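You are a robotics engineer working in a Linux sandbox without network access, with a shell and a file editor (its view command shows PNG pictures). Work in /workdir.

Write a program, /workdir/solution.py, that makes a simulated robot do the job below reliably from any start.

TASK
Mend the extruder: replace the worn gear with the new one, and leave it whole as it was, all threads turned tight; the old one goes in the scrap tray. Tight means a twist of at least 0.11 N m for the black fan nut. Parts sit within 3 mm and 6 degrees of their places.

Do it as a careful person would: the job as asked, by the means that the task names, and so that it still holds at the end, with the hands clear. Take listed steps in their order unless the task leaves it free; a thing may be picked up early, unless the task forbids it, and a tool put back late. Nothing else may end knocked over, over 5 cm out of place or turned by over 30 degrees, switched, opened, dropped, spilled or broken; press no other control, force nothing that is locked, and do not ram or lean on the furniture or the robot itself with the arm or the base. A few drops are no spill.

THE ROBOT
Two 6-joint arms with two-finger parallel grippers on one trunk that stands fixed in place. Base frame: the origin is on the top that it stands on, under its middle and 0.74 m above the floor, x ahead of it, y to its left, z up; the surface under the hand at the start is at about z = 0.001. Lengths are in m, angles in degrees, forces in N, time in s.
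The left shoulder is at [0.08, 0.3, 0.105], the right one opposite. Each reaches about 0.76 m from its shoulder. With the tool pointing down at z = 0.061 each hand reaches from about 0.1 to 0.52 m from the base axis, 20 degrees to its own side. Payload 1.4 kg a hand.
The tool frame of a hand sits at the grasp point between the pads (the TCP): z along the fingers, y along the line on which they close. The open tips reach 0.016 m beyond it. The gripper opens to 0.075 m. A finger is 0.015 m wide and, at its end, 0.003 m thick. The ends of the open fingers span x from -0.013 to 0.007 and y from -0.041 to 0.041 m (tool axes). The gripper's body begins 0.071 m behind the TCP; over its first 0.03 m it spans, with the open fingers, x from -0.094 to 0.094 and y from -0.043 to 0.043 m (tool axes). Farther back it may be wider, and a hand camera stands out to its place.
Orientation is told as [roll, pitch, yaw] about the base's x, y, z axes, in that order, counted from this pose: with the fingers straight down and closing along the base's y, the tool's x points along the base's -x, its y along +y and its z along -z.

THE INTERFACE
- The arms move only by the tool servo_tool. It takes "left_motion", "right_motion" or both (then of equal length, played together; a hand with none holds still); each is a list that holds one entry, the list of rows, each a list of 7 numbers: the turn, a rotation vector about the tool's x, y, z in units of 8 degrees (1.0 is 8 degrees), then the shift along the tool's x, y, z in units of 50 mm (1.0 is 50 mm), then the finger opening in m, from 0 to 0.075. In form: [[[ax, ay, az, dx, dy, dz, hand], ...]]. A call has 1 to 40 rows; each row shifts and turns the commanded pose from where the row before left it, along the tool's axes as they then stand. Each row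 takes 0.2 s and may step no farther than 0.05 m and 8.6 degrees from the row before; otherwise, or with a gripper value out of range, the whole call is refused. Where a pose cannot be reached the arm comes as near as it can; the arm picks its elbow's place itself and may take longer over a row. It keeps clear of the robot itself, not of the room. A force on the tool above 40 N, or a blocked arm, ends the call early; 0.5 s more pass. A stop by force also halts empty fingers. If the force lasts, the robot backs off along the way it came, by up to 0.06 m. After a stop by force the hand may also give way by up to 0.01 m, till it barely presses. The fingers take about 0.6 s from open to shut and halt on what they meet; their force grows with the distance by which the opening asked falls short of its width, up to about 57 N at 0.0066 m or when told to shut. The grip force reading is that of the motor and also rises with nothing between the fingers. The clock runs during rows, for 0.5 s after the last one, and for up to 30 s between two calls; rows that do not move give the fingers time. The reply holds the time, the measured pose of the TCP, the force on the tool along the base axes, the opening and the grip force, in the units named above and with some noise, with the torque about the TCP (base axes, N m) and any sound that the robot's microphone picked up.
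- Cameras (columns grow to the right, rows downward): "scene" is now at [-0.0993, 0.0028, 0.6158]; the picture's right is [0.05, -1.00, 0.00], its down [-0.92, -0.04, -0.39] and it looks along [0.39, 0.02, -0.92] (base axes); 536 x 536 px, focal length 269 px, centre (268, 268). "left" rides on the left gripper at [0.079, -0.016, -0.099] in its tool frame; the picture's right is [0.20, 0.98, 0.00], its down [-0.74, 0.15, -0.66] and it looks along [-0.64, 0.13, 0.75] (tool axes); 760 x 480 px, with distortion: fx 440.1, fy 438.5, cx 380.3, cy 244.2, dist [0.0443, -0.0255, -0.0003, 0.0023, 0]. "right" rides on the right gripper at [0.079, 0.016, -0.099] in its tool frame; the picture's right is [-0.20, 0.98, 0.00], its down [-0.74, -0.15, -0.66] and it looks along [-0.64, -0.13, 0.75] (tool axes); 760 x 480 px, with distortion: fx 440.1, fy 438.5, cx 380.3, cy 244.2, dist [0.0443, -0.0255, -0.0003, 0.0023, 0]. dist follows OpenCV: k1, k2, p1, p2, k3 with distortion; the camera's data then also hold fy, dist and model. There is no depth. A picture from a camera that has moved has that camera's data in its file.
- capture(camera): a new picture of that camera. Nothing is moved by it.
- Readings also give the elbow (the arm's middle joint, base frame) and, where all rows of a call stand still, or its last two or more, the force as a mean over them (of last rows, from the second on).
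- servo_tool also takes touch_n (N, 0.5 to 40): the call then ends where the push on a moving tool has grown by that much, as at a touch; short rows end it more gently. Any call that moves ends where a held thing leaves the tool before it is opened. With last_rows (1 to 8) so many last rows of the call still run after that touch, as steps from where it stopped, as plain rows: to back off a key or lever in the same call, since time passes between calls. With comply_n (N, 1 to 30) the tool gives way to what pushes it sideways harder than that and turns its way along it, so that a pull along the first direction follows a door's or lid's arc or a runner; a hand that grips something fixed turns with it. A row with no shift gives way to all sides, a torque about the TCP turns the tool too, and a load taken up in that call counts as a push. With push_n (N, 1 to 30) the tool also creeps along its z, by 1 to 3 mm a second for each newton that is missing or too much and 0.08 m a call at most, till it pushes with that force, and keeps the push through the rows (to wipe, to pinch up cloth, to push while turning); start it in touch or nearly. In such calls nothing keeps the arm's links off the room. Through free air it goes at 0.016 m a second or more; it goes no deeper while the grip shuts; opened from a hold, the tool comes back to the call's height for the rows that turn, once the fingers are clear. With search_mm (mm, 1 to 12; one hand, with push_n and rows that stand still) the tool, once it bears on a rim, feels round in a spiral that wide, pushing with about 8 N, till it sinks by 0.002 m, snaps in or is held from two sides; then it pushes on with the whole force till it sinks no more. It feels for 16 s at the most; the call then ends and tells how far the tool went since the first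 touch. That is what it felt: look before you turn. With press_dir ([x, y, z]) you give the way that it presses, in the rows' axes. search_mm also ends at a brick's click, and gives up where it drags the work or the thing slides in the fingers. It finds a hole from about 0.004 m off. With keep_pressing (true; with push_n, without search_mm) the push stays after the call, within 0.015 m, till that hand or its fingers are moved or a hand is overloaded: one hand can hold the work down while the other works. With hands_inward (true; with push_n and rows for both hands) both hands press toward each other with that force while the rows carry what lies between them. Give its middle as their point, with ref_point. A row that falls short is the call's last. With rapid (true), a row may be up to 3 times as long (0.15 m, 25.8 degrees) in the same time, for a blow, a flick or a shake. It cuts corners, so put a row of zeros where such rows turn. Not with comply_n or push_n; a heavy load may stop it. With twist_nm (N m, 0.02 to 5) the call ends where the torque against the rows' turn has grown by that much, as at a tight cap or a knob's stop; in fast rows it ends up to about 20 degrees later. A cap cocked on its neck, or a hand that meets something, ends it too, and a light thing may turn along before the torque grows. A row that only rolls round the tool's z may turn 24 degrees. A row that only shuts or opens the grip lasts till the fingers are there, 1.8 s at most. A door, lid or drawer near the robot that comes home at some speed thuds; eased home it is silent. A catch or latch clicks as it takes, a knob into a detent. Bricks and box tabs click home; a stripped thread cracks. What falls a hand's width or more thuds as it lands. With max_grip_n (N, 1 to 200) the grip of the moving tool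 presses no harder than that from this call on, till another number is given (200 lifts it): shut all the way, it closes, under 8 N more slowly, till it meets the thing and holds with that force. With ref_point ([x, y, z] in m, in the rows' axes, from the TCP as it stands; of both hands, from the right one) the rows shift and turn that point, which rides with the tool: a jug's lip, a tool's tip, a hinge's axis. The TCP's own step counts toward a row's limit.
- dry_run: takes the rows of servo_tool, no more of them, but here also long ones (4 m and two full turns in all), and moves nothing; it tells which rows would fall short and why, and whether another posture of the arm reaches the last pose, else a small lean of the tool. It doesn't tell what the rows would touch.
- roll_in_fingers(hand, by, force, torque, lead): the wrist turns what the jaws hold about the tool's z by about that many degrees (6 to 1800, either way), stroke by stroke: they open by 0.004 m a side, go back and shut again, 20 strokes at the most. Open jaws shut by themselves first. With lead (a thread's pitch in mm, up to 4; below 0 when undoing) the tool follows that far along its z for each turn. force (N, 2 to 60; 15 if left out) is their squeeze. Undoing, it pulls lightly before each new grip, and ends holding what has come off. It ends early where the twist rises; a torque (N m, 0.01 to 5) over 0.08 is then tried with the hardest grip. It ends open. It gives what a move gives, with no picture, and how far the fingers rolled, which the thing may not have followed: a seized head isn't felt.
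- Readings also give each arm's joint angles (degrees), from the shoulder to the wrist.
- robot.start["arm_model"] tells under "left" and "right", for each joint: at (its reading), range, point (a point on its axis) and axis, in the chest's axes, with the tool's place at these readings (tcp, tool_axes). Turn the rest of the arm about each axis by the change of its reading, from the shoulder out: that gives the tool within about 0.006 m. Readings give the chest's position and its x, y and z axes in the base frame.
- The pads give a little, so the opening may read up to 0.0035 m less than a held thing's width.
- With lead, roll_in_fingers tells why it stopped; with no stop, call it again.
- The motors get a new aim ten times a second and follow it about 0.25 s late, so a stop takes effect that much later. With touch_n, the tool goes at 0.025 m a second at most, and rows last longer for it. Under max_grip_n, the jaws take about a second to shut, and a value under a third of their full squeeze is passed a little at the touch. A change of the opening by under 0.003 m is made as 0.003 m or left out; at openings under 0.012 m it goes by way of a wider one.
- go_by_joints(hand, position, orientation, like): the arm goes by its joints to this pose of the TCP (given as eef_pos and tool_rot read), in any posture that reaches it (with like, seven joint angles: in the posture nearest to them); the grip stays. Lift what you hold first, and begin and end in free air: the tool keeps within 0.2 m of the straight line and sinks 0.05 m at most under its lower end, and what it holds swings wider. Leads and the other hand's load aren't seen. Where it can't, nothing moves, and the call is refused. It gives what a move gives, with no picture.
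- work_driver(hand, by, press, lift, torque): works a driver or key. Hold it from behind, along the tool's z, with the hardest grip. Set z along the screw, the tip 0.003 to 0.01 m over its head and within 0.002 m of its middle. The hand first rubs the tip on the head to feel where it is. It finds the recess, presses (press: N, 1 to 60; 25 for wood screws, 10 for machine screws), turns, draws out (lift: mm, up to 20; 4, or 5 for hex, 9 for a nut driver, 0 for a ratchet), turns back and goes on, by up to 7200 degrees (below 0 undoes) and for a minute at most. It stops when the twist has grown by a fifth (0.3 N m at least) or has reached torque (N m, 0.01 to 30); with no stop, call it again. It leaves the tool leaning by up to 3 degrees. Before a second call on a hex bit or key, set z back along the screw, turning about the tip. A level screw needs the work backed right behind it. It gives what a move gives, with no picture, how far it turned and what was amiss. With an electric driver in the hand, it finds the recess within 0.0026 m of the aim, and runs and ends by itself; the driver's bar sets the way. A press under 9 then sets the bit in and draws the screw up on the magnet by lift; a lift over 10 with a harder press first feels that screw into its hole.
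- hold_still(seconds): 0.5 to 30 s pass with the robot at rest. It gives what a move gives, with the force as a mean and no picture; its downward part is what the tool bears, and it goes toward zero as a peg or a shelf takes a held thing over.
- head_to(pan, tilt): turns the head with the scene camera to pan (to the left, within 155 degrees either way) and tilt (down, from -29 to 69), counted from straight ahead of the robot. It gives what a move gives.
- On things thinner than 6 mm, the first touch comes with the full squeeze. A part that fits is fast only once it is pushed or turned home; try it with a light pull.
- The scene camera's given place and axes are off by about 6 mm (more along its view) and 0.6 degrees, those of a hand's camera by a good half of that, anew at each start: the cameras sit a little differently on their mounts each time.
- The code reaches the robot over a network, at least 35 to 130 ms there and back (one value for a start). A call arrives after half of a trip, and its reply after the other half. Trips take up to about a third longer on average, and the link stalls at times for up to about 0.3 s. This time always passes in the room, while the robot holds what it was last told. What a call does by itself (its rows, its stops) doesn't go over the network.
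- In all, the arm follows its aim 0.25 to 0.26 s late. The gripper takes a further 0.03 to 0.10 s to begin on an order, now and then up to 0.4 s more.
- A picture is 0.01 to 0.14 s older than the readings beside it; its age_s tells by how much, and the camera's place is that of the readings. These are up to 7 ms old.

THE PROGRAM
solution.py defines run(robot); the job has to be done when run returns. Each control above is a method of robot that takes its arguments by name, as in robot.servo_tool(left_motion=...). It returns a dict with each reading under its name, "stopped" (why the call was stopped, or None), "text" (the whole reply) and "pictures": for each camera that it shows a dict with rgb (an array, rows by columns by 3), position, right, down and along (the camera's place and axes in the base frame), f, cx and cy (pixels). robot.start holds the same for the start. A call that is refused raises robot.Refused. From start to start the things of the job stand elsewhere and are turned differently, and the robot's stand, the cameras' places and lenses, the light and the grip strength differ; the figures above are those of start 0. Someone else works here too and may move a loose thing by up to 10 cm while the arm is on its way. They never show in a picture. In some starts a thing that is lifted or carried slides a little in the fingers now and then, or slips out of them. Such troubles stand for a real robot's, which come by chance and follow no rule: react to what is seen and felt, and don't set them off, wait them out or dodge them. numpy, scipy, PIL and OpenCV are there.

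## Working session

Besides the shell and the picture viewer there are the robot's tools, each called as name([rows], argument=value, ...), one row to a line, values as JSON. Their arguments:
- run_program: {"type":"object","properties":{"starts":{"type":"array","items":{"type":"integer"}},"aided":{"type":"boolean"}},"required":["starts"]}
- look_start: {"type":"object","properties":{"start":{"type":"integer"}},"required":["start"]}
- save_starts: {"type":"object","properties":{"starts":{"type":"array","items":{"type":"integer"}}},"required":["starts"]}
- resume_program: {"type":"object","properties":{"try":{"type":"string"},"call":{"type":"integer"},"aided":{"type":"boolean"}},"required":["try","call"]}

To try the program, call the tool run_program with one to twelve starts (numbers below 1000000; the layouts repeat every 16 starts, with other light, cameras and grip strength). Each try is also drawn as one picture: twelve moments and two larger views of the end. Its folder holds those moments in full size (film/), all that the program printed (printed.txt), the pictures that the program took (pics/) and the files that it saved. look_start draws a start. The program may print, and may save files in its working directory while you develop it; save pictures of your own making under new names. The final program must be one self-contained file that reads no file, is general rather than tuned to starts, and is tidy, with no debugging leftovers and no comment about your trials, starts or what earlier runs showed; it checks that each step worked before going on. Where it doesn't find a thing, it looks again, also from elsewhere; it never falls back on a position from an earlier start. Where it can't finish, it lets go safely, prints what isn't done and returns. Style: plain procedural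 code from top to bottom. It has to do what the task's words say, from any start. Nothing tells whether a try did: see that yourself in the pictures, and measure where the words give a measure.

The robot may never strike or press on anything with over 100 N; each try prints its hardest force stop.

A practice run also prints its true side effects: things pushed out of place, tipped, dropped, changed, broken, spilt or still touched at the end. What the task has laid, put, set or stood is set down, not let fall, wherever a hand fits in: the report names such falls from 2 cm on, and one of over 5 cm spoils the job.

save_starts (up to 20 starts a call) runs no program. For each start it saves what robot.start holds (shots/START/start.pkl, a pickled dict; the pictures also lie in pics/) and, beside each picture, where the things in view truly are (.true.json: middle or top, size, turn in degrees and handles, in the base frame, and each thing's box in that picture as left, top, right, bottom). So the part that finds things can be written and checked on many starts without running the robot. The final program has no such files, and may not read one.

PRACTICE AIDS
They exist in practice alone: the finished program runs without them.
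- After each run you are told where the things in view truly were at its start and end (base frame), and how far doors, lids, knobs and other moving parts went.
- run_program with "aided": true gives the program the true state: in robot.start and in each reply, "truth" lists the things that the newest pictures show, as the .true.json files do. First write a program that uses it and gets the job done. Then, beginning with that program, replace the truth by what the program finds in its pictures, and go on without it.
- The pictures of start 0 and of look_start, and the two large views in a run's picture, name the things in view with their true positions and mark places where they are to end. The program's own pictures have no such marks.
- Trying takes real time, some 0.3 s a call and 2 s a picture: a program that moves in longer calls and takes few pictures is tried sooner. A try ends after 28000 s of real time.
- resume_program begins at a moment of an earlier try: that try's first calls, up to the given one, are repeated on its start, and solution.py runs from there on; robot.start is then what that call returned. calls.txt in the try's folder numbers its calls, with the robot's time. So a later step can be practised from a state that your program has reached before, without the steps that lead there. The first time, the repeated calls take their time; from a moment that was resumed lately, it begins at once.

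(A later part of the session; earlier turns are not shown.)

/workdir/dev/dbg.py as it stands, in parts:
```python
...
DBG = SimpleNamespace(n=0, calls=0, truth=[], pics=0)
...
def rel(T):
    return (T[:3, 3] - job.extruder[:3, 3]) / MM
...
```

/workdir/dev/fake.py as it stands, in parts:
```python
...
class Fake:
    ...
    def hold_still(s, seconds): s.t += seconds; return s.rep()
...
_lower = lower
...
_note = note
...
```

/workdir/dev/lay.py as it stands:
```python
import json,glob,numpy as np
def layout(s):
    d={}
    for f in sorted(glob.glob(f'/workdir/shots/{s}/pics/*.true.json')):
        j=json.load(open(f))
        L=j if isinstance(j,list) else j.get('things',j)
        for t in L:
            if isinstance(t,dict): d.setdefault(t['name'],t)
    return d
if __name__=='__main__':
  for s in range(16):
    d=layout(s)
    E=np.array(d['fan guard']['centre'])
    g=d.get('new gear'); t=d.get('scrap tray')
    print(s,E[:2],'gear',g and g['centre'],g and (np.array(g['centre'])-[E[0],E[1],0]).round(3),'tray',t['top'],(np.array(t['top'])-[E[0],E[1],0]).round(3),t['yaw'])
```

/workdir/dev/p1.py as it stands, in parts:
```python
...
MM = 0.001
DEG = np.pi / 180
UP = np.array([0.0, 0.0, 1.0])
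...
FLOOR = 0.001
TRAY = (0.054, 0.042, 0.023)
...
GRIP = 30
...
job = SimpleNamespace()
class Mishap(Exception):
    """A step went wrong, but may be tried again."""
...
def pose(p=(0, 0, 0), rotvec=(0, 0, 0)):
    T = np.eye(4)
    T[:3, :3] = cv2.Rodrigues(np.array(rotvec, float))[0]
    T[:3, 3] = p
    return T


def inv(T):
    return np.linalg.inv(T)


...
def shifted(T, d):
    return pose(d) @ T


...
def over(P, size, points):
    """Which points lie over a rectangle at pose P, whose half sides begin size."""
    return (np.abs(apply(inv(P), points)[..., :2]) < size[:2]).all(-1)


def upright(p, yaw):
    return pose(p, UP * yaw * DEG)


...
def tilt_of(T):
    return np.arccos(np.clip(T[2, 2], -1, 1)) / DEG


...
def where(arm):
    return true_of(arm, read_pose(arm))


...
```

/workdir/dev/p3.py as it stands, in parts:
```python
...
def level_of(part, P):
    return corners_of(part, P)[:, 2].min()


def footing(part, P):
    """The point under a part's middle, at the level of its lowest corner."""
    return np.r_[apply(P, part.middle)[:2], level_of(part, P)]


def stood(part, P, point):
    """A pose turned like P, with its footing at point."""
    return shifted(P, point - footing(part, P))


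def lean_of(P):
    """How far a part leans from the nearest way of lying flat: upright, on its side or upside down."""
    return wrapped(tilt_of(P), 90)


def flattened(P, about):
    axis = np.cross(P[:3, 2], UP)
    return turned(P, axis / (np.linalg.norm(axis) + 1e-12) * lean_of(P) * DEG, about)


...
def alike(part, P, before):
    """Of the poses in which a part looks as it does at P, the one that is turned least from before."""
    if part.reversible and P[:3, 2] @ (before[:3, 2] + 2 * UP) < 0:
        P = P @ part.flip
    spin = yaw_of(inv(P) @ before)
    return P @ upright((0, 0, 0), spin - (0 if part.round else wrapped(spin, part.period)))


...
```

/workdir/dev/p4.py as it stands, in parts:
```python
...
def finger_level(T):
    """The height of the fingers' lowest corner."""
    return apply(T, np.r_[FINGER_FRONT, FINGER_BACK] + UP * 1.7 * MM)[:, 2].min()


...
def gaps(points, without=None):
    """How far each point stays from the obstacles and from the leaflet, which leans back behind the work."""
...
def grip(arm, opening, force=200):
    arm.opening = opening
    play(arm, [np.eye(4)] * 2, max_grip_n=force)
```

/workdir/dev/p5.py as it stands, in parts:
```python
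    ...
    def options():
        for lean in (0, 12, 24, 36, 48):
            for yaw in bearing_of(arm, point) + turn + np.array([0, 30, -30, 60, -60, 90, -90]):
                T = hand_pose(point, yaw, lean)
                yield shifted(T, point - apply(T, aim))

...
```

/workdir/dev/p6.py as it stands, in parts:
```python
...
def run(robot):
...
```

```bash
cd /workdir && cat dev/fake.py dev/dbg.py dev/e13.py dev/mk.py dev/off.py
```

```text
# kinematic stand-in: checks the planner and the program's flow on all layouts, with true places instead of vision
import sys, json, pickle, os, time
for _k in range(1, 7): exec(compile(open(f'/workdir/dev/p{_k}.py').read(), f'p{_k}.py', 'exec'))
exec(open('/workdir/dev/dbg.py').read())
from lay import layout
draw = truth = checkpoint = state = lambda *a: None
class Fake:
    class Refused(Exception): pass
    def __init__(s, n):
        s.start = pickle.load(open(f'/workdir/shots/{n}/start.pkl', 'rb')); s.r = dict(s.start); s.t = 0; s.calls = 0; s.pics = 0
        job.robot = s; job.reply = s.start
        s.arms = {k: make_arm(k) for k in ('left', 'right')}; s.T = {k: read_pose(a) for k, a in s.arms.items()}
        s.minslack = 99; s.ming = 9; s.turn = 0
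    def rep(s):
        s.calls += 1; r = dict(s.r, stopped=None, text='', time_s=s.t)
        for k, T in s.T.items():
            r[k + '_eef_pos'] = T[:3, 3]; r[k + '_tool_rot'] = Rotation.from_matrix((T @ pose(rotvec=(0, -np.pi, 0)))[:3, :3]).as_euler('xyz', degrees=True)
        return r
    def servo_tool(s, left_motion=None, right_motion=None, rapid=False, **o):
        k = 'left' if left_motion else 'right'; rows = (left_motion or right_motion)[0]
        for r in rows:
            r = np.array(r); lim = 3 if rapid else 1
            if np.linalg.norm(r[:3]) * 8 > 8.6 * lim or np.linalg.norm(r[3:6]) > lim or not 0 <= r[6] <= .075: raise s.Refused(f'row {r}')
            s.T[k] = s.T[k] @ pose(r[3:6] * .05, r[:3] * 8 * DEG)
            sl = slack(s.arms[k], s.T[k])
            if sl < 0 and s.calls != getattr(s,'lc',0): s.lc = s.calls; import traceback; note('LIMIT', sl, tip_of(s.T[k]), facing(s.T[k]), joints(s.arms[k], s.T[k]) / DEG, [f.name for f in traceback.extract_stack()[4:-3]])
            s.minslack = min(s.minslack, sl)
        w = rows[-1][6]
        if w == 0: w = 2 * CUR[0].half - MM
        s.r[k + '_grip_width'] = w; s.t += .2 * len(rows) + .65 + (.6 if 'max_grip_n' in o else 0)
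        return s.rep()
    def hold_still(s, seconds): s.t += seconds; return s.rep()
CUR = [None]
_bring = bring
def bring(arm, part, goal):
    CUR[0] = part; t = job.robot.r.t; _bring(arm, part, goal); LOG.append(f'{part.name}>{goal} {job.robot.r.t - t:.0f}')
def survey():
    v = prepare(job.robot.start['pictures']['scene']); E = D['fan guard']['centre']
    job.extruder = find_extruder(v); off = np.r_[E[:2], 0] - job.extruder[:3, 3]; job.bare = bare_places(v); job.bare[:, :3] += off
    job.extruder = pose((E[0], E[1], 0)); job.parts = make_parts(); T = D['scrap tray']; job.tray = upright((*T['top'][:2], 0), T['yaw'])
def find_mount(arm):
    arm.mount = pose((.079, 0, -.099))
    for turn, lean in ((0.4, 25),): travel(arm, overlook(arm, 0.165, -turn * bearing_of(arm, job.extruder[:3, 3]), lean))
def look(arm): job.robot.r.pics += 1; return SimpleNamespace(tool=where(arm), pose=where(arm) @ arm.mount)
def sight(arm, loose=None, rough=False):
    if len(arm.sightings) < 5: arm.sightings.append(0)
    return look(arm)
def mask_out(*a): pass
def find_tray(*a): return job.tray
def check_hold(arm, view): arm.hold_seen = True
def spot(part, view, centre, reach, ruled_out=()):
    if part.name == 'new gear' and part.place == 'lost':
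        return pose(G) if np.abs(G - centre).max() < .1 else None
    return part.pose
def spot_threaded(part, view):
    P = job.extruder @ part.seat
    return shifted(P, UP * .004) if part.kind == 'nut' and part.pose[2, 3] > .115 else P
def unscrew(arm, part):
    end, lean = part.grasp; reach_in(arm, part, (end - STROKE, lean)); take_hold(arm, part); stroke(arm, part, end - STROKE, end); swing_back(arm, part, end - STROKE, 1); take_hold(arm, part); stroke(arm, part, end - STROKE, end)
    part.pose = part.pose @ upright((0, 0, 0), 0)
def screw_on(arm, part):
    reach_in(arm, part, part.grasp); part.tight = True; part.place = 'seat'; slide(arm, shifted(where(arm), UP * .018))
_lower = lower
def ring_colour(*a): return np.array([200, 50, 50])
def lower(arm, target):
    if not arm.held and tip_of(target)[2] < 0: target = shifted(target, UP * (FLOOR + .0015 - tip_of(target)[2]))
    if arm.held:
        z = (target @ arm.hold)[2, 3]; floor = arm.held.seat[2, 3] if np.linalg.norm(rel(target @ arm.hold)[:2]) < 30 else FLOOR
        target = shifted(target, UP * max(0, floor - z))
    return _lower(arm, target)
_note = note
def note(*a):
    if a[0] in ('LIMIT', 'MISHAP') or len(sys.argv) > 2: _note(*a)
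    if a[0] == 'park at': PARK.append(tuple(a[1][:2].round().astype(int).tolist()))
    if a[0] == 'grasp': GR.append(a[2] and (round(a[2][0]), a[2][1]))
    if a[0] == 'scrap at': GR.append(('tray', round(a[2])))
for n in eval(sys.argv[1]):
    D = layout(n); LOG = []; PARK = []; GR = []; DBG.calls = 0
    E = np.array(D['fan guard']['centre'])
    G = np.r_[(D['new gear']['centre'][:2] if 'new gear' in D else E[:2] + {2: (.085, -.025), 4: (-.07, -.025)}[n]), FLOOR]
    f = Fake(n); t = time.time(); run(f)
    print(n, job.arm.side, 'sim %.0fs cpu %.0fs calls %d pics %d slack %.1f' % (f.t, time.time() - t, f.calls, f.pics, f.minslack), GR, PARK, sep='\n   ')
    if len(sys.argv) > 2: print(LOG)
# ---- development helpers
import pickle, base64, os, time
np.set_printoptions(precision=2, suppress=True, linewidth=200)
import sys
LOGFILE = sys.stdout if os.path.exists('/workdir/dev/p1.py') and os.getcwd() == '/workdir/dev' else open('log.txt', 'w')
DBG = SimpleNamespace(n=0, calls=0, truth=[], pics=0)
def note(*a):
    print(f"[{DBG.calls} {job.reply.get('time_s'):.0f}]", *[(round(float(x), 3) if isinstance(x, (float, np.floating)) else x) for x in a], flush=True, file=LOGFILE)
def overlay(view, edges, z=2, colour=(0, 255, 0)):
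    im = cv2.resize(view.rgb, None, fx=z, fy=z, interpolation=cv2.INTER_CUBIC)
    uv = pixels(view, edges[:, :3])
    for u, ok in zip(uv * z + (z - 1) / 2, unmasked(view, uv)):
        cv2.circle(im, (int(round(u[0])), int(round(u[1]))), 1, colour if ok else (255, 0, 255), -1)
    return im
def draw(view, edges, tag=''):
    DBG.n += 1
    im = overlay(view, edges)
    if view.rgb.shape[1] > 700 and tag not in ('far',): im = im[:640, 440:1080]
    cv2.imwrite(f"fit_{DBG.calls:04d}_{DBG.n:03d}_{tag}.jpg", im[:, :, ::-1])
def rel(T):
    return (T[:3, 3] - job.extruder[:3, 3]) / MM
def state(arm, tag=''):
    T = where(arm); r = job.reply
    note(tag, 'tip', (tip_of(T) - job.extruder[:3, 3]) / MM, 'yaw %.1f' % facing(T), 'F', reading(arm, 'ft_force'), 'Mz', reading(arm, 'moment')[2], 'g', r[arm.side + '_grip_width'], r[arm.side + '_finger_force'], (r['stopped'] or '').replace('the force on the tool changed by as much as was asked', 'touch').split('; the c')[0][:90])
class Counting:
    def __init__(s, robot): s.r = robot; s.start = robot.start; s.Refused = robot.Refused
    def __getattr__(s, k):
        f = getattr(s.r, k)
        def g(**kw):
            DBG.calls += 1
            r = f(**kw)
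            if k == 'capture' and hasattr(job, 'arm') and LOGFILE is not sys.stdout: snapshot()
            if r.get('truth') is not None and k == 'capture': DBG.truth = r['truth']
            if k != 'capture':
                extra = [l for l in r['text'].split('\n') if l.strip() and not l.startswith(('left_', 'right_', 'chest', 'head', 'time_s', 'left joints', 'right joints')) and 'changed by as much' not in l]
                extra = [l for l in extra if 'the force on the tool changed' not in l]
                if extra: note('   >>', ' | '.join(extra)[:300])
            return r
        return g
def true_extruder():
    x, y = job.extruder[:2, 3]
    return np.array([round((x - .005) / .05) * .05 + .005, round((y - .0175) / .05) * .05 + .0175, 0])
def truth(part):
    for t in DBG.truth:
        if 'centre' in t and part.name.split()[-1] in t['name'].split()[-1:] and (part.kind != 'gear' or part.name == t['name']):
            note('     truth', t['name'], (np.array(t['centre']) - UP * part.height / 2 - true_extruder()) / MM, t['yaw'], t['tilt'])
SNAP = None
def snapshot():
    global SNAP
    if SNAP is None: SNAP = open('snaps.pkl', 'wb')
    a = job.arm
    pickle.dump((DBG.calls, dict(parts=[(p.place, p.pose, p.tight) for p in job.parts], tray=job.tray, extruder=job.extruder, width=width(a), letdowns=job.letdowns, held=a.held and a.held.name,
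        arm={k: v for k, v in vars(a).items() if k not in ('held', 'sightings')}, sightings=a.sightings[:5] + a.sightings[5:][-10:])), SNAP); SNAP.flush()
def checkpoint():
    d = {k: v for k, v in vars(job).items() if k not in ('robot',)}
    d['reply'] = {k: v for k, v in job.reply.items() if k != 'pictures'}
    pickle.dump(d, open(f"state_{DBG.calls}.pkl", "wb")); note('checkpoint', DBG.calls)
_bring = bring
def true_of_part(part):
    c = [t for t in DBG.truth if 'centre' in t and part.name.split()[-1] in t['name'].split()[-1:] and (part.kind != 'gear' or part.name == t['name'])]
    c.sort(key=lambda t: np.linalg.norm(np.array(t['centre']) - true_extruder() - rel(part.pose) * MM))
    return c[0] if c else None
def trials(arm, part):
    worn = job.parts[1]
    for bite, force in ((5, 30), (2.5, 30), (5, 12), (5, 30), (6.5, 30), (2.5, 30)):
        try:
            part.bite = bite * MM
            reach_in(arm, part, part.grasp); take_hold(arm, part, force); carry(arm, part)
            z = foot_of(arm)
            slide(arm, shifted(where(arm), UP * 0.009), 0.005)
            job.reply = job.robot.hold_still(seconds=0.5); look(arm)
            t, b = true_of_part(worn), true_of_part(part)
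            note('TRIAL', bite, force, 'gear', t and t['centre'][2], 'bearing', b and b['centre'][2], width(arm))
            lower(arm, shifted(where(arm), UP * (z - 0.001 - foot_of(arm))))
            release(arm, 'seat'); draw_out(arm, part, part.pose[2, 3])
        except Mishap as m:
            note('MISHAP', str(m)); back_off(arm)
    part.bite = 5 * MM
def drops(arm):
    rng = np.random.default_rng(int(abs(job.extruder[0, 3]) * 1e6))
    for part in [job.parts[k] for k in rng.permutation(8)]:
        try:
            pick_from_table(arm, part)
            places = job.bare[(gaps(job.bare[:, :3]) > 0.035) & (job.bare[:, 3] > 0.02) & ~over(job.tray, TRAY, job.bare[:, :3]), :3]
            d = np.linalg.norm((places - arm.points[0])[:, :2], axis=1)
            places = places[(d > 0.27) & (d < 0.42) & (np.linalg.norm(places - job.extruder[:3, 3], axis=1) < 0.22)]
            lean = rng.uniform(40, 95)
            T = first_good((hand_pose(p + UP * 0.125, bearing_of(arm, p), lean) for p in rng.permutation(places)), lambda T: min(slack(arm, T) / 4, gaps(apply(T, hand_points(arm, OPEN))).min() / 0.02))
            travel(arm, T)
            release(arm, 'table'); job.reply = job.robot.hold_still(seconds=2)
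            part.pose = upright([*part.pose[:2, 3], FLOOR], 0)
            grip(arm, OPEN); capture('scene')
            for turn in (0, 60, -60):
                t = true_of_part(part)
                if t: part.pose[:2, 3] = (np.array(t['centre']) - true_extruder() + job.extruder[:3, 3])[:2]
                T = viewpoint(arm, part.pose[:3, 3] + np.r_[rng.uniform(-.04, .04, 2) * (turn != -60), 0], turn)
                if T is not None and arrives(arm, T):
                    look(arm); t = true_of_part(part)
                    note('DROP', part.name, round(lean), t and ((np.array(t['centre']) - true_extruder()) / MM).round(1).tolist(), t and t['yaw'], t and t['tilt'])
            p = part.pose[:3, 3]
            T = hand_pose(p + UP * 0.05, bearing_of(arm, p), 10)
            if t and arrives(arm, T):
                look(arm); note('DROP', part.name, 'close', ((np.array(t['centre']) - true_extruder()) / MM).round(1).tolist(), t['yaw'], t['tilt'])
        except (Mishap, Trouble, TypeError) as m:
            note('MISHAP', str(m)); back_off(arm)
            if arm.held: release(arm, 'lost')
def bring(arm, part, goal):
    if part.kind == 'bearing' and goal == 'table': trials(arm, part)
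    if goal == 'tray':
        _bring(arm, part, 'table'); drops(arm); raise SystemExit
    _bring(arm, part, goal)
_run = run
def run(robot):
    try: _run(robot)
    except SystemExit: pass
def print(*a, **k):
    if 'file' in k: __builtins__['print'](*a, **k) if isinstance(__builtins__, dict) else __builtins__.print(*a, **k)
#!/usr/bin/env python3
"""mk.py dev [extra.py] [run call]  |  mk.py final"""
import sys, re, base64, os
a = sys.argv[1:]
parts = [open(f'/workdir/dev/p{k}.py').read().rstrip('\n') for k in range(1, 7)]
src = '\n\n\n'.join(parts) + '\n'
if a[0] == 'final':
    out = []
    for l in src.split('\n'):
        if re.match(r'\s*(if [^:]*: )?(note|draw|state|truth|checkpoint)\(', l) or 'Counting(' in l or l.strip() == 'job.arm = arm':
            continue
        out.append(l)
    src = '\n'.join(out)
    assert not re.search(r'\b(note|draw|state|truth|checkpoint)\(', src), re.search(r'.*\b(note|draw|state|truth|checkpoint)\(.*', src).group(0)
else:
    src += '\n\n' + open('/workdir/dev/dbg.py').read()
    rest = a[1:]
    if rest and rest[-1].isdigit():
        call, run = rest.pop(), rest.pop()
        src += f"\nRESUME_CALL={call}\nRESUME_STATE={base64.b64encode(open(f'/workdir/runs/{run}/state_{call}.pkl','rb').read())!r}\n"
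    for e in rest:
        src += '\n\n' + open(f'/workdir/dev/{e}.py').read()
compile(src, 'solution.py', 'exec')
open('/workdir/solution.py', 'w').write(src)
print(len(src.split('\n')), 'lines')
# offline helpers: from off import *
import sys, json, pickle, glob, os
for _k in range(1, 8):
    if os.path.exists(f'/workdir/dev/p{_k}.py'): exec(compile(open(f'/workdir/dev/p{_k}.py').read(), f'p{_k}.py', 'exec'))
exec(open('/workdir/dev/dbg.py').read())
def state_of(run, call):
    vars(job).update(pickle.load(open(f'/workdir/runs/{run}/state_{call}.pkl', 'rb'))); return job.arm
def pic(run, call):
    calls = [int(l.split()[0]) for l in open(f'/workdir/runs/{run}/calls.txt') if 'capture' in l]
    files = sorted((f for f in glob.glob(f'/workdir/runs/{run}/pics/*.png') if not os.path.basename(f).startswith('000_')), key=lambda f: int(os.path.basename(f).split('_')[0]))
    return files[calls.index(call)]
def raw(run, n, cam='left'):
    f = pic(run, n)[:-4]
    p = json.load(open(f + '.json')); p['rgb'] = cv2.imread(f + '.png')[:, :, ::-1].copy(); return p
def load(run, n, arm, opening=0.05):
    job.robot = SimpleNamespace(capture=lambda camera: {'pictures': {camera: raw(run, n, camera)}})
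    job.reply[arm.side + '_grip_width'] = opening
    return look(arm)
def sheet(ims, cols, name='m'):
    while len(ims) % cols: ims.append(ims[0] * 0)
    cv2.imwrite(f'/workdir/pics/{name}.png', np.vstack([np.hstack(ims[i:i + cols]) for i in range(0, len(ims), cols)])[:, :, ::-1])
def zoom(view, edges, half=70, z=3):
    im = overlay(view, edges, z); c = (pixels(view, edges[:, :3].mean(0)) * z).astype(int); h = half * z
    im = cv2.copyMakeBorder(im, h, h, h, h, cv2.BORDER_CONSTANT); c = np.clip(c, 0, (im.shape[1] - 2 * h, im.shape[0] - 2 * h))
    return im[c[1]:c[1] + 2 * h, c[0]:c[0] + 2 * h].copy()
_SN = {}
def snap(run, call):
    """restore the light state saved at a capture and return (arm, view)"""
    if run not in _SN:
        f = open(f'/workdir/runs/{run}/snaps.pkl', 'rb'); d = {}
        try:
            while True: k, v = pickle.load(f); d[k] = v
        except EOFError: pass
        _SN[run] = d
    import copy
    s = copy.deepcopy(_SN[run][call]); job.extruder, job.tray, job.letdowns, job.dead_ends = s['extruder'], s['tray'], s['letdowns'], []
    job.parts = make_parts(); job.reply = {'time_s': 0}
    for p, (a, b, c) in zip(job.parts, s['parts']): p.place, p.pose, p.tight = a, b, c
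    arm = job.arm = SimpleNamespace(**s['arm'], sightings=s['sightings'], held=next((p for p in job.parts if p.name == s['held']), None))
    return arm, load(run, call, arm, s['width'])
def named(n): return next(p for p in job.parts if p.name == n)
```

```bash
cd /workdir && time python3 dev/fake.py "range(16)" 2>&1 | tail -40
```

```text
   right
   sim 527s cpu 14s calls 253 pics 86 slack 2.7
   [(-55, 0), (-55, 0), (-50, 0), (0, 6), (0, 6), (0, 6), (0, 6), (108, 6), (108, 6), ('tray', 0)]
   [(30, -120), (-140, 0), (90, -100), (-70, 110), (-170, -60), (-160, 100), (-140, 40)]
The extruder is mended.
10
   left
   sim 476s cpu 14s calls 252 pics 85 slack 3.2
   [(-55, 0), (-55, 0), (-50, 0), (0, 6), (0, 6), (0, 6), (0, 6), (17, 6), (17, 6), ('tray', 0)]
   [(40, 120), (0, 130), (90, 90), (50, 180), (-60, 110), (-30, 180), (-90, -40)]
The extruder is mended.
11
   left
   sim 483s cpu 17s calls 254 pics 85 slack 3.2
   [(-55, 0), (-55, 0), (-50, 0), (0, 6), (0, 6), (0, 6), (0, 6), (17, 6), (17, 6), ('tray', 18)]
   [(40, 120), (0, 130), (90, 90), (50, 180), (-70, -110), (-60, 110), (-140, -30)]
The extruder is mended.
12
   left
   sim 484s cpu 14s calls 252 pics 85 slack 2.8
   [(-55, 6), (-55, 6), (-50, 6), (0, 6), (0, 6), (0, 6), (0, 6), (11, 12), (11, 6), ('tray', 0)]
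   [(10, 130), (-140, 0), (-50, 120), (70, 110), (40, 180), (-160, 60), (-90, -40)]
The extruder is mended.
13
   left
   sim 481s cpu 12s calls 253 pics 86 slack 3.2
   [(-55, 0), (-55, 0), (-50, 0), (0, 6), (0, 6), (0, 6), (0, 6), (17, 6), (17, 6), ('tray', 0)]
   [(40, 120), (-140, -50), (-20, 130), (90, 90), (50, 180), (-70, -100), (-90, -40)]
The extruder is mended.
14
   left
   sim 549s cpu 14s calls 267 pics 99 slack 2.4
   [(-55, 0), (-55, 0), (-50, 0), (0, 6), (0, 6), (0, 6), (0, 6), (17, 6), (17, 6), ('tray', 0)]
   [(40, 120), (-140, -50), (-20, 130), (90, 90), (50, 180), (-160, 10), (-90, -40)]
The extruder is mended.
15
   left
   sim 507s cpu 13s calls 256 pics 88 slack 4.2
   [(-55, 0), (-55, 0), (-50, 0), (0, 0), (0, 0), (0, 0), (0, 0), (23, 6), (23, 0), ('tray', 0)]
   [(50, 120), (-90, -90), (-10, 130), (50, 180), (-160, -50), (120, -50), (80, 100)]
real	3m59.657s
user	3m58.000s
sys	0m0.450s
```

```bash
cd /workdir && cat > dev/e14.py <<'EOF'
# experiment: let go of the held part at random rows of carries
_play, _carry = play, carry
DBG.slip, DBG.slips, DBG.rng = None, 0, None
SLIP_P, SLIP_MAX = 0.4, 6
def carry(arm, part):
    _carry(arm, part)
    if DBG.rng is None: DBG.rng = np.random.default_rng(int(abs(job.extruder[0, 3]) * 1e7))
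    DBG.slip = int(DBG.rng.integers(3, 50)) if DBG.rng.random() < SLIP_P and DBG.slips < SLIP_MAX and not getattr(part, 'slipped', 0) else None
def play(arm, path, **options):
    if arm.held and DBG.slip is not None and not options.get('search_mm'):
        if DBG.slip < len(path) - 1:
            k, DBG.slip = DBG.slip, None
            if k: _play(arm, path[:k + 1], **options)
            held, arm.held = arm.held, None
            note('SLIP', held.name, rel(where(arm) @ arm.hold)); DBG.slips += 1; held.slipped = 1
            grip(arm, held.opening); job.reply = job.robot.hold_still(seconds=0.5); grip(arm, 0.0, GRIP); arm.held = held
            return _play(arm, [np.eye(4)] * 2)
        DBG.slip -= len(path) - 1
    return _play(arm, path, **options)
EOF
cat > dev/fake2.py <<'EOF'
# kinematic stand-in with fallen parts
import sys
src = open('/workdir/dev/fake.py').read().split('for n in eval(sys.argv[1]):')
exec(src[0])
rng = np.random.default_rng(1)
def spot(part, view, centre, reach, ruled_out=()):
    P = TRUE.get(part.name)
    if P is None or np.abs(footing(part, P) - centre).max() > reach * .8: return None
    return alike(part, P, part.pose)
_release = release
def release(arm, place):
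    part = arm.held; _release(arm, place)
    P = flattened(part.pose, np.zeros(3)); f = footing(part, part.pose)
    TRUE[part.name] = stood(part, P, np.r_[f[:2], FLOOR]) if place != 'threaded' else None
    if place != 'threaded': EV.append(f'{part.name} down tilt {tilt_of(P):.0f} askew {lean_of(part.pose):.0f}')
_take = take_hold
def take_hold(arm, part, force=GRIP):
    across = abs((inv(where(arm)) @ part.pose)[1, 2]) < 0.7
    WID[0] = (2 * part.half if across else part.height) - MM
    _take(arm, part, force)
_servo = Fake.servo_tool
def servo(s, **o):
    r = _servo(s, **o); k = 'left' if o.get('left_motion') else 'right'
    if o[k + '_motion'][0][-1][6] == 0: s.r[k + '_grip_width'] = r[k + '_grip_width'] = WID[0]
    return r
Fake.servo_tool = servo
WID = [0]
def lower(arm, target):
    z = level_of(arm.held, target @ arm.hold) if arm.held else finger_level(target)
    floor = FLOOR
    if arm.held and np.linalg.norm(rel(target @ arm.hold)[:2]) < 30: floor = arm.held.seat[2, 3]
    return _lower(arm, shifted(target, UP * max(0, floor - z)))
_carry = carry
def carry(arm, part):
    _carry(arm, part); TRUE[part.name] = None
_park = park
def park(arm):
    part = arm.held
    if part.name in FALLEN: return _park(arm)
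    FALLEN.add(part.name)
    while True:
        p = np.r_[job.extruder[:2, 3] + rng.uniform(-.2, .17, 2), FLOOR]
        if gaps(p[None])[0] > part.half * 1.4 + .002 and np.linalg.norm(p) > .13 and not over(job.tray, TRAY, p): break
    tip = rng.choice([90, 90, 180] if part.round else [180, 180, 90, 15, 165])
    P = stood(part, upright(p, rng.uniform(0, 360)) @ pose(rotvec=(0, tip * DEG, 0)), p)
    TRUE[part.name] = P; EV.append(f'FELL {part.name} tip {tip} at {rel(P)[:2].round()}')
    part.place, part.pose, part.sure, arm.held = 'lost', where(arm) @ arm.hold, False, None
    raise Mishap('slip')
def spot_threaded(part, view):
    if TRUE.get(part.name) is not None: return None
    P = job.extruder @ part.seat
    return shifted(P, UP * .004) if part.kind == 'nut' and part.pose[2, 3] > .115 else P
def note(*a):
    if a[0] in ('LIMIT', 'MISHAP', 'NOWAY') and a[1] != 'slip': EV.append(' '.join(map(str, a)))
    if len(sys.argv) > 2: _note(*a)
def print(*a, **k):
    if 'file' in k or 'trying again' not in str(a[0]): __builtins__.print(*a, **k)
for n in eval(sys.argv[1]):
    D = layout(n); LOG = []; PARK = []; GR = []; DBG.calls = 0; EV = []; FALLEN = set()
    E = np.array(D['fan guard']['centre'])
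    G = np.r_[(D['new gear']['centre'][:2] if 'new gear' in D else E[:2] + {2: (.085, -.025), 4: (-.07, -.025)}[n]), FLOOR]
    TRUE = {'new gear': pose(G)}
    f = Fake(n); t = time.time(); run(f)
    print(n, job.arm.side, 'sim %.0fs cpu %.0fs calls %d pics %d slack %.1f' % (f.t, time.time() - t, f.calls, f.pics, f.minslack)); print('   ' + '\n   '.join(EV), flush=True)
EOF
cd dev && (timeout 500 python3 fake2.py "(0,4)" > /tmp/f2a.txt 2>&1 & timeout 500 python3 fake2.py "(7,12)" > /tmp/f2b.txt 2>&1; wait); cat /tmp/f2a.txt /tmp/f2b.txt | cut -c1-200
```

```text
The extruder is mended.
0 left sim 936s cpu 48s calls 420 pics 163 slack 2.6
   FELL near nut tip 90 at [-16. 154.]
   FELL far nut tip 90 at [-87. -38.]
   FELL fan guard tip 180 at [ 92. -88.]
   FELL fan tip 90 at [ -50. -130.]
   FELL heat sink tip 15 at [ -1. -97.]
   FELL cover tip 180 at [  -9. -157.]
   FELL bearing tip 180 at [ 139. -185.]
   worn gear down tilt 0 askew 0
   bearing down tilt 0 askew 0
   cover down tilt 0 askew 0
   heat sink down tilt 0 askew 0
   fan down tilt 90 askew 0
   fan down tilt 0 askew 4
   fan guard down tilt 0 askew 0
   far nut down tilt 90 askew 0
   far nut down tilt 0 askew 10
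   near nut down tilt 90 askew -0
   near nut down tilt 0 askew 10
Traceback (most recent call last):
  File "/workdir/dev/fake2.py", line 63, in <module>
    f = Fake(n); t = time.time(); run(f)
                                  ~~~^^^
  File "p6.py", line 543, in run
    bring(arm, *to_do[0])
    ~~~~~^^^^^^^^^^^^^^^^
  File "<string>", line 36, in bring
  File "p6.py", line 498, in bring
    (scrap if goal == "tray" else park)(arm)
    ~~~~~~~~~~~~~~~~~~~~~~~~~~~~~~~~~~~^^^^^
  File "/workdir/dev/fake2.py", line 39, in park
    if part.name in FALLEN: return _park(arm)
                                   ~~~~~^^^^^
  File "p6.py", line 362, in park
    set_down(arm, P)
    ~~~~~~~~^^^^^^^^
  File "p6.py", line 305, in set_down
    travel(arm, shifted(P @ inv(arm.hold), UP * 0.022))
    ~~~~~~^^^^^^^^^^^^^^^^^^^^^^^^^^^^^^^^^^^^^^^^^^^^^
  File "p4.py", line 157, in travel
    if path is None: note('NOWAY', tip_of(here), facing(here), tilt_of(here @ pose(rotvec=(0, np.pi, 0))), tip_of(target), facing(target), tilt_of(target @ pose(rotvec=(0, np.pi, 0))), [round(merit(ro
                     ~~~~^^^^^^^^^^^^^^^^^^^^^^^^^^^^^^^^^^^^^^^^^^^^^^^^^^^^^^^^^^^^^^^^^^^^^^^^^^^^^^^^^^^^^^^^^^^^^^^^^^^^^^^^^^^^^^^^^^^^^^^^^^^^^^^^^^^^^^^^^^^^^^^^^^^^^^^^^^^^^^^^^^^^^^^^^^^^^^^
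  File "/workdir/dev/fake2.py", line 54, in note
    if a[0] in ('LIMIT', 'MISHAP', 'NOWAY') and a[1] != 'slip': EV.append(' '.join(map(str, a)))
                                                ^^^^^^^^^^^^^^
ValueError: The truth value of an array with more than one element is ambiguous. Use a.any() or a.all()
Traceback (most recent call last):
  File "/workdir/dev/fake2.py", line 63, in <module>
    f = Fake(n); t = time.time(); run(f)
                                  ~~~^^^
  File "p6.py", line 543, in run
    bring(arm, *to_do[0])
    ~~~~~^^^^^^^^^^^^^^^^
  File "<string>", line 36, in bring
  File "p6.py", line 498, in bring
    (scrap if goal == "tray" else park)(arm)
    ~~~~~~~~~~~~~~~~~~~~~~~~~~~~~~~~~~~^^^^^
  File "/workdir/dev/fake2.py", line 39, in park
    if part.name in FALLEN: return _park(arm)
                                   ~~~~~^^^^^
  File "p6.py", line 362, in park
    set_down(arm, P)
    ~~~~~~~~^^^^^^^^
  File "p6.py", line 305, in set_down
    travel(arm, shifted(P @ inv(arm.hold), UP * 0.022))
    ~~~~~~^^^^^^^^^^^^^^^^^^^^^^^^^^^^^^^^^^^^^^^^^^^^^
  File "p4.py", line 157, in travel
    if path is None: note('NOWAY', tip_of(here), facing(here), tilt_of(here @ pose(rotvec=(0, np.pi, 0))), tip_of(target), facing(target), tilt_of(target @ pose(rotvec=(0, np.pi, 0))), [round(merit(ro
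                     ~~~~^^^^^^^^^^^^^^^^^^^^^^^^^^^^^^^^^^^^^^^^^^^^^^^^^^^^^^^^^^^^^^^^^^^^^^^^^^^^^^^^^^^^^^^^^^^^^^^^^^^^^^^^^^^^^^^^^^^^^^^^^^^^^^^^^^^^^^^^^^^^^^^^^^^^^^^^^^^^^^^^^^^^^^^^^^^^^^^
  File "/workdir/dev/fake2.py", line 54, in note
    if a[0] in ('LIMIT', 'MISHAP', 'NOWAY') and a[1] != 'slip': EV.append(' '.join(map(str, a)))
                                                ^^^^^^^^^^^^^^
ValueError: The truth value of an array with more than one element is ambiguous. Use a.any() or a.all()
```

```bash
cd /workdir/dev && sed -i "s/and a\[1\] != 'slip'/and str(a[1]) != 'slip'/" fake2.py && (timeout 550 python3 fake2.py "(4,6,1)" > /tmp/f2a.txt 2>&1 & timeout 550 python3 fake2.py "(7,12,8)" > /tmp/f2b.txt 2>&1; wait); cat /tmp/f2a.txt /tmp/f2b.txt | grep -v "down tilt 0 askew 0" | cut -c1-220
```

```text
The extruder is mended.
4 right sim 1273s cpu 173s calls 546 pics 207 slack -5.4
   FELL near nut tip 90 at [-16. 154.]
   FELL far nut tip 90 at [-87. -38.]
   FELL fan guard tip 180 at [ 92. -88.]
   FELL fan tip 90 at [ -50. -130.]
   FELL heat sink tip 180 at [156.  68.]
   FELL cover tip 90 at [-137.  159.]
   FELL bearing tip 90 at [-154.   33.]
   FELL new gear tip 180 at [ 139. -185.]
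   NOWAY [ 0.15 -0.    0.02] -49.31881162090542 11.999999999999924 [ 0.16 -0.09  0.03] 115.4419475437926 0.0 [np.float64(-2.79), np.float64(-2.79), np.float64(-2.78), np.float64(-2.98), np.float64(-0.61), np.float64(0.23
   MISHAP the hand did not get to where it should
   bearing down tilt 90 askew 0
   bearing down tilt 180 askew -10
   cover down tilt 180 askew -14
   heat sink down tilt 180 askew 0
   NOWAY [0.22 0.06 0.02] 50.84417403278393 40.00000000000002 [ 0.06 -0.16  0.05] -172.07652977726983 50.00000000001034 [np.float64(-4.8), np.float64(-4.03), 0, 0, np.float64(-3.89), np.float64(-3.93), 0, 0]
   MISHAP the hand did not get to where it should
   NOWAY [0.22 0.06 0.05] 50.844174032783904 39.99999999999999 [ 0.05 -0.16  0.05] -3.792088697819181 50.00000000001033 [np.float64(-4.2), np.float64(-3.44), 0, 0, np.float64(-0.75), np.float64(-0.75), 0, 0]
   MISHAP the hand did not get to where it should
   NOWAY [0.22 0.06 0.08] 50.844174032783854 40.000000000000014 [ 0.02 -0.17  0.05] 9.383777483888965 50.00000000001033 [np.float64(-3.14), np.float64(-2.79), 0, 0, np.float64(-0.75), np.float64(-0.75), 0, 0]
   MISHAP the hand did not get to where it should
   NOWAY [0.22 0.06 0.11] 50.84417403278386 40.00000000000003 [ 0.01 -0.17  0.05] -150.61622251611107 50.00000000001035 [np.float64(-4.35), np.float64(-4.29), 0, 0, np.float64(-4.21), np.float64(-4.09), 0, 0]
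   MISHAP the hand did not get to where it should
   NOWAY [0.22 0.06 0.14] 50.844174032783904 40.00000000000003 [ 0.1  -0.14  0.05] 174.09295147359933 50.00000000001034 [np.float64(-4.17), np.float64(-4.11), 0, 0, np.float64(-3.86), np.float64(-3.89), 0, 0]
   MISHAP the hand did not get to where it should
   NOWAY [0.22 0.06 0.17] 50.84417403278389 40.00000000000002 [ 0.04 -0.16  0.05] 171.20791130218083 50.00000000001033 [np.float64(-4.17), np.float64(-4.14), 0, 0, np.float64(-4.14), np.float64(-4.24), 0, 0]
   MISHAP the hand did not get to where it should
   heat sink down tilt 90 askew -0
   NOWAY [ 0.05 -0.16  0.07] 21.207911302180793 50.000000000010346 [ 0.16 -0.15  0.13] 134.83332646186875 1.9090959104164224e-06 [np.float64(-1.33), np.float64(-1.33), 0, 0, np.float64(0.02), np.float64(0.02), 0, 0]
   NOWAY [ 0.18 -0.13  0.13] 154.8333178996048 3.818191820832846e-06 [ 0.05 -0.16  0.07] 21.20791130218077 40.00000000000002 [np.float64(-6.17), np.float64(-6.17), 0, 0, np.float64(-2.11), np.float64(-2.11), 0, 0]
   MISHAP the hand did not get to where it should
   NOWAY [ 0.18 -0.13  0.16] 154.92207252664224 8.000003729767638 [ 0.05 -0.16  0.07] -158.79208869781925 48.0 [np.float64(-0.78), np.float64(-0.78), 0, 0, np.float64(-4.11), np.float64(-4.11), 0, 0]
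   MISHAP the hand did not get to where it should
   NOWAY [ 0.04 -0.16  0.04] -158.79208869781925 1.2074182697257333e-06 [0.24 0.09 0.05] 165.71761712894443 0.0 [np.float64(-4.01), np.float64(-4.02), np.float64(-4.11), np.float64(-4.15), np.float64(-1.97), np.float64(-
   MISHAP the hand did not get to where it should
   NOWAY [ 0.04 -0.16  0.07] -158.7920886978193 0.0 [0.24 0.12 0.05] 167.27799150760274 0.0 [np.float64(-3.99), np.float64(-3.99), np.float64(-4.01), np.float64(-4.29), np.float64(-1.77), np.float64(-1.77), np.float64(-2
   MISHAP the hand did not get to where it should
   NOWAY [ 0.04 -0.16  0.1 ] -158.79208869781925 0.0 [ 0.11 -0.11  0.05] 23.68477750046017 0.0 [np.float64(-4.38), np.float64(-4.43), np.float64(-5.47), np.float64(-5.85), np.float64(-1.66), np.float64(-1.66), np.float64
   MISHAP the hand did not get to where it should
   NOWAY [ 0.04 -0.16  0.13] -158.47256474495705 11.999999999999863 [0.23 0.13 0.05] -32.24328823958224 0.0 [np.float64(-4.13), np.float64(-4.15), np.float64(-4.19), np.float64(-4.22), np.float64(-0.9), np.float64(-0.9),
   MISHAP the hand did not get to where it should
   NOWAY [ 0.04 -0.16  0.16] -156.91055423242085 28.000000000000007 [ 0.23 -0.23  0.05] -28.793746872183466 0.0 [np.float64(-2.85), np.float64(-2.67), np.float64(-2.52), np.float64(-2.95), np.float64(-0.22), np.float64(-
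   MISHAP the hand did not get to where it should
   LIMIT -0.5997208652275621 [ 0.04 -0.16  0.19] -156.91055428573077 [141.2  -48.42 119.21  88.6  109.39 -63.57] ['back_off', 'slide', 'play']
   NOWAY [ 0.04 -0.16  0.19] -156.91055423242085 28.000000000000036 [ 0.24 -0.23  0.05] -53.793746872183455 0.0 [np.float64(-4.31), np.float64(-4.3), np.float64(-3.22), np.float64(-3.12), np.float64(-0.94), np.float64(-0
   MISHAP the hand did not get to where it should
   LIMIT -1.38395989694812 [ 0.04 -0.16  0.2 ] -156.91055430512688 [141.2  -47.8  117.81  89.38 109.39 -63.57] ['back_off', 'slide', 'play']
   LIMIT -5.206540298378332 [ 0.05 -0.16  0.22] -157.43867904793476 [140.48 -44.4  110.73  93.21 109.26 -63.72] ['park', 'park', 'set_down', 'travel', 'play']
   heat sink down tilt 90 askew 0
   heat sink down tilt 0 askew 14
   fan down tilt 90 askew 0
   fan down tilt 0 askew 2
   far nut down tilt 0 askew 16
   near nut down tilt 90 askew 0
   near nut down tilt 0 askew 10
Stopped: the bearing is nowhere to be seen. Not done: bearing to table, worn gear to tray, new gear to seat, bearing to seat, cover to seat, heat sink to seat, fan to seat, fan guard to seat, far nut to seat, near nut to
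6 left sim 692s cpu 26s calls 213 pics 124 slack 1.6
   FELL near nut tip 90 at [ 38. 109.]
   FELL far nut tip 90 at [117. -11.]
   FELL fan guard tip 90 at [  80. -143.]
   FELL fan tip 165 at [120. 124.]
   FELL heat sink tip 90 at [113. -91.]
   FELL cover tip 180 at [-144.  -22.]
   FELL bearing tip 90 at [-193.   53.]
The extruder is mended.
1 left sim 892s cpu 66s calls 420 pics 147 slack 2.4
   FELL near nut tip 180 at [128.  44.]
   FELL far nut tip 180 at [  84. -122.]
   FELL fan guard tip 165 at [-103.  -45.]
   FELL fan tip 180 at [-40. 121.]
   FELL heat sink tip 15 at [-127.  167.]
   FELL cover tip 180 at [-105.   82.]
   FELL bearing tip 180 at [-61. -44.]
   NOWAY [0.31 0.07 0.13] -1.3348030142520673e-14 5.9999999999999645 [0.18 0.23 0.05] -92.4424328497222 39.99999999999999 [np.float64(-0.75), np.float64(-0.72), 0, 0, np.float64(-0.39), np.float64(-0.21), 0, 0]
   MISHAP the hand did not get to where it should
   NOWAY [0.31 0.07 0.14] -5.315838746413759e-15 5.999999999999904 [0.19 0.23 0.04] -2.4424328497222376 33.99999999999997 [np.float64(-0.75), np.float64(-0.75), np.float64(-5.38), np.float64(-6.13), np.float64(-0.16), np
   MISHAP the hand did not get to where it should
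   MISHAP the fingers cannot get at the heat sink
   NOWAY [0.18 0.23 0.02] -92.44243284972212 40.00000000000003 [0.35 0.2  0.03] 78.53547761833042 41.999999999999986 [np.float64(-1.92), np.float64(-0.75), 0, 0, np.float64(-0.75), np.float64(-0.75), 0, 0]
   MISHAP the hand did not get to where it should
   NOWAY [0.18 0.23 0.05] -92.4424328497222 40.00000000000002 [0.34 0.23 0.03] 58.38295363838604 41.999999999999986 [np.float64(-0.75), np.float64(-0.75), 0, 0, np.float64(-0.75), np.float64(-0.75), 0, 0]
   MISHAP the hand did not get to where it should
   heat sink down tilt 0 askew 13
   NOWAY [0.26 0.2  0.02] 111.69876675826767 40.00000000000001 [0.24 0.19 0.05] 43.800123348403474 50.00000000000005 [np.float64(-4.16), np.float64(-1.93), 0, 0, np.float64(-0.75), np.float64(-0.18), 0, 0]
   MISHAP the hand did not get to where it should
   fan down tilt 90 askew 0
   fan down tilt 0 askew 14
   far nut down tilt 90 askew 8
   far nut down tilt 0 askew 16
   near nut down tilt 90 askew 8
   near nut down tilt 0 askew 10
The extruder is mended.
7 left sim 962s cpu 55s calls 435 pics 156 slack 1.7
   FELL near nut tip 90 at [-16. 154.]
   FELL far nut tip 90 at [-87. -38.]
   FELL fan guard tip 180 at [ 92. -88.]
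   FELL fan tip 90 at [ -50. -130.]
   FELL heat sink tip 180 at [156.  68.]
   FELL cover tip 90 at [-137.  159.]
   FELL bearing tip 90 at [-154.   33.]
   NOWAY [0.15 0.2  0.02] -139.3188116209054 39.99999999999999 [0.36 0.29 0.03] -52.311566516959 40.00000000000002 [np.float64(-2.98), np.float64(-0.75), 0, 0, np.float64(-0.22), np.float64(0.15), 0, 0]
   MISHAP the hand did not get to where it should
   bearing down tilt 0 askew 10
   NOWAY [0.16 0.33 0.04] 5.78469079723633 40.000000000000014 [0.35 0.29 0.03] -2.311566516958996 42.00000000000003 [np.float64(-3.3), np.float64(-1.07), np.float64(-5.4), 0, np.float64(-0.75), np.float64(-0.75), np.floa
   MISHAP the hand did not get to where it should
   NOWAY [0.16 0.33 0.07] 5.958872237758028 28.161243142244523 [0.34 0.29 0.03] -27.3926383423459 42.00000000000003 [np.float64(-1.62), np.float64(-1.58), np.float64(-5.18), np.float64(-5.22), np.float64(-0.52), np.float
   MISHAP the hand did not get to where it should
   cover down tilt 180 askew -8
   heat sink down tilt 90 askew 0
   heat sink down tilt 0 askew 8
   fan down tilt 90 askew 0
   fan down tilt 0 askew 4
   far nut down tilt 90 askew -0
   far nut down tilt 0 askew 16
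   near nut down tilt 90 askew 0
   near nut down tilt 0 askew 16
The extruder is mended.
12 left sim 1017s cpu 72s calls 447 pics 169 slack 2.8
   FELL near nut tip 180 at [ 139. -185.]
   FELL far nut tip 90 at [ -34. -172.]
   FELL fan guard tip 15 at [112. -11.]
   FELL fan tip 90 at [  81. -141.]
   FELL heat sink tip 165 at [-171.  118.]
   FELL cover tip 165 at [ -98. -196.]
   FELL bearing tip 90 at [ 108. -100.]
   bearing down tilt 0 askew 10
   NOWAY [0.14 0.14 0.02] 40.06205862396063 39.99999999999997 [0.31 0.16 0.05] 44.90376922491298 50.00000000000003 [np.float64(-3.55), np.float64(-1.68), np.float64(-1.41), 0, np.float64(-0.75), np.float64(-0.72), np.flo
   MISHAP the hand did not get to where it should
   NOWAY [0.14 0.14 0.05] 40.06205862396062 39.99999999999992 [0.29 0.13 0.05] 37.60409655766812 50.00000000000003 [np.float64(-2.32), np.float64(-1.68), np.float64(-1.41), 0, np.float64(-0.75), np.float64(-0.75), np.flo
   MISHAP the hand did not get to where it should
   NOWAY [0.14 0.14 0.08] 40.06205862396058 39.99999999999996 [0.27 0.13 0.05] 35.00252988529149 50.00000000000003 [np.float64(-1.25), np.float64(-0.87), np.float64(-1.41), 0, np.float64(-0.4), np.float64(-0.32), np.floa
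   MISHAP the hand did not get to where it should
   NOWAY [0.14 0.14 0.11] 40.062058623960596 39.999999999999936 [0.29 0.17 0.05] 44.601272285834035 50.00000000000003 [np.float64(-0.41), np.float64(0.0), np.float64(-1.41), 0, np.float64(-0.68), np.float64(-0.47), np.fl
   MISHAP the hand did not get to where it should
   heat sink down tilt 90 askew 0
   heat sink down tilt 0 askew 8
   fan down tilt 90 askew -0
   fan down tilt 0 askew 2
   far nut down tilt 90 askew 0
   far nut down tilt 0 askew 16
   near nut down tilt 90 askew 8
   near nut down tilt 0 askew 10
The extruder is mended.
8 left sim 1031s cpu 86s calls 489 pics 164 slack 1.0
   FELL near nut tip 180 at [37. 98.]
   FELL far nut tip 180 at [-22. 131.]
   FELL fan guard tip 165 at [ 49. 141.]
   FELL fan tip 165 at [  44. -108.]
   FELL heat sink tip 180 at [-122.  108.]
   FELL cover tip 180 at [-83.  56.]
   FELL bearing tip 90 at [-100.  -41.]
   bearing down tilt 90 askew 0
   bearing down tilt 0 askew 10
   NOWAY [0.26 0.07 0.13] 3.8096814234233265e-14 8.537736462515939e-07 [0.14 0.18 0.04] 27.175612821680108 39.99999999999999 [np.float64(-0.75), np.float64(-0.75), 0, 0, np.float64(-0.63), np.float64(-0.25), 0, 0]
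   MISHAP the hand did not get to where it should
   NOWAY [0.13 0.18 0.01] -152.82438717831994 1.4787793334710982e-06 [0.36 0.16 0.03] -25.664986609783515 0.0 [np.float64(-0.75), np.float64(-0.06), np.float64(-1.5), np.float64(-2.87), np.float64(-0.26), np.float64(0.1)
   MISHAP the hand did not get to where it should
   NOWAY [0.13 0.18 0.04] -152.82438717831997 0.0 [0.36 0.16 0.03] -0.6649866097835149 0.0 [np.float64(-0.75), np.float64(0.17), np.float64(-1.5), np.float64(-2.79), np.float64(-0.37), np.float64(-0.54), np.float64(-1.5)
   MISHAP the hand did not get to where it should
   NOWAY [0.13 0.18 0.07] -152.8243871783199 0.0 [0.36 0.16 0.03] -50.66498660978351 0.0 [np.float64(-0.75), np.float64(-0.03), np.float64(-1.5), np.float64(-2.62), np.float64(-0.29), np.float64(0.07), np.float64(-1.5), 
   MISHAP the hand did not get to where it should
   heat sink down tilt 180 askew 0
   heat sink down tilt 90 askew -0
   heat sink down tilt 0 askew 8
   fan down tilt 180 askew 0
   fan down tilt 90 askew 0
   fan down tilt 0 askew 8
   NOWAY [0.26 0.07 0.13] 3.6298430067325447e-14 0.0 [0.23 0.2  0.04] 19.858020551728497 39.99999999999999 [np.float64(-0.75), np.float64(-0.75), np.float64(-0.94), np.float64(-2.4), np.float64(-0.19), np.float64(0.21), 
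   MISHAP the hand did not get to where it should
   NOWAY [0.25 0.07 0.14] -0.06885903325476467 4.000000000000042 [0.23 0.2  0.04] 44.8580205517285 39.99999999999999 [np.float64(-0.66), np.float64(-0.5), np.float64(-0.78), np.float64(-3.71), np.float64(-0.12), np.float
   MISHAP the hand did not get to where it should
   far nut down tilt 90 askew 8
   far nut down tilt 0 askew 16
   near nut down tilt 90 askew 8
   near nut down tilt 0 askew 16
```

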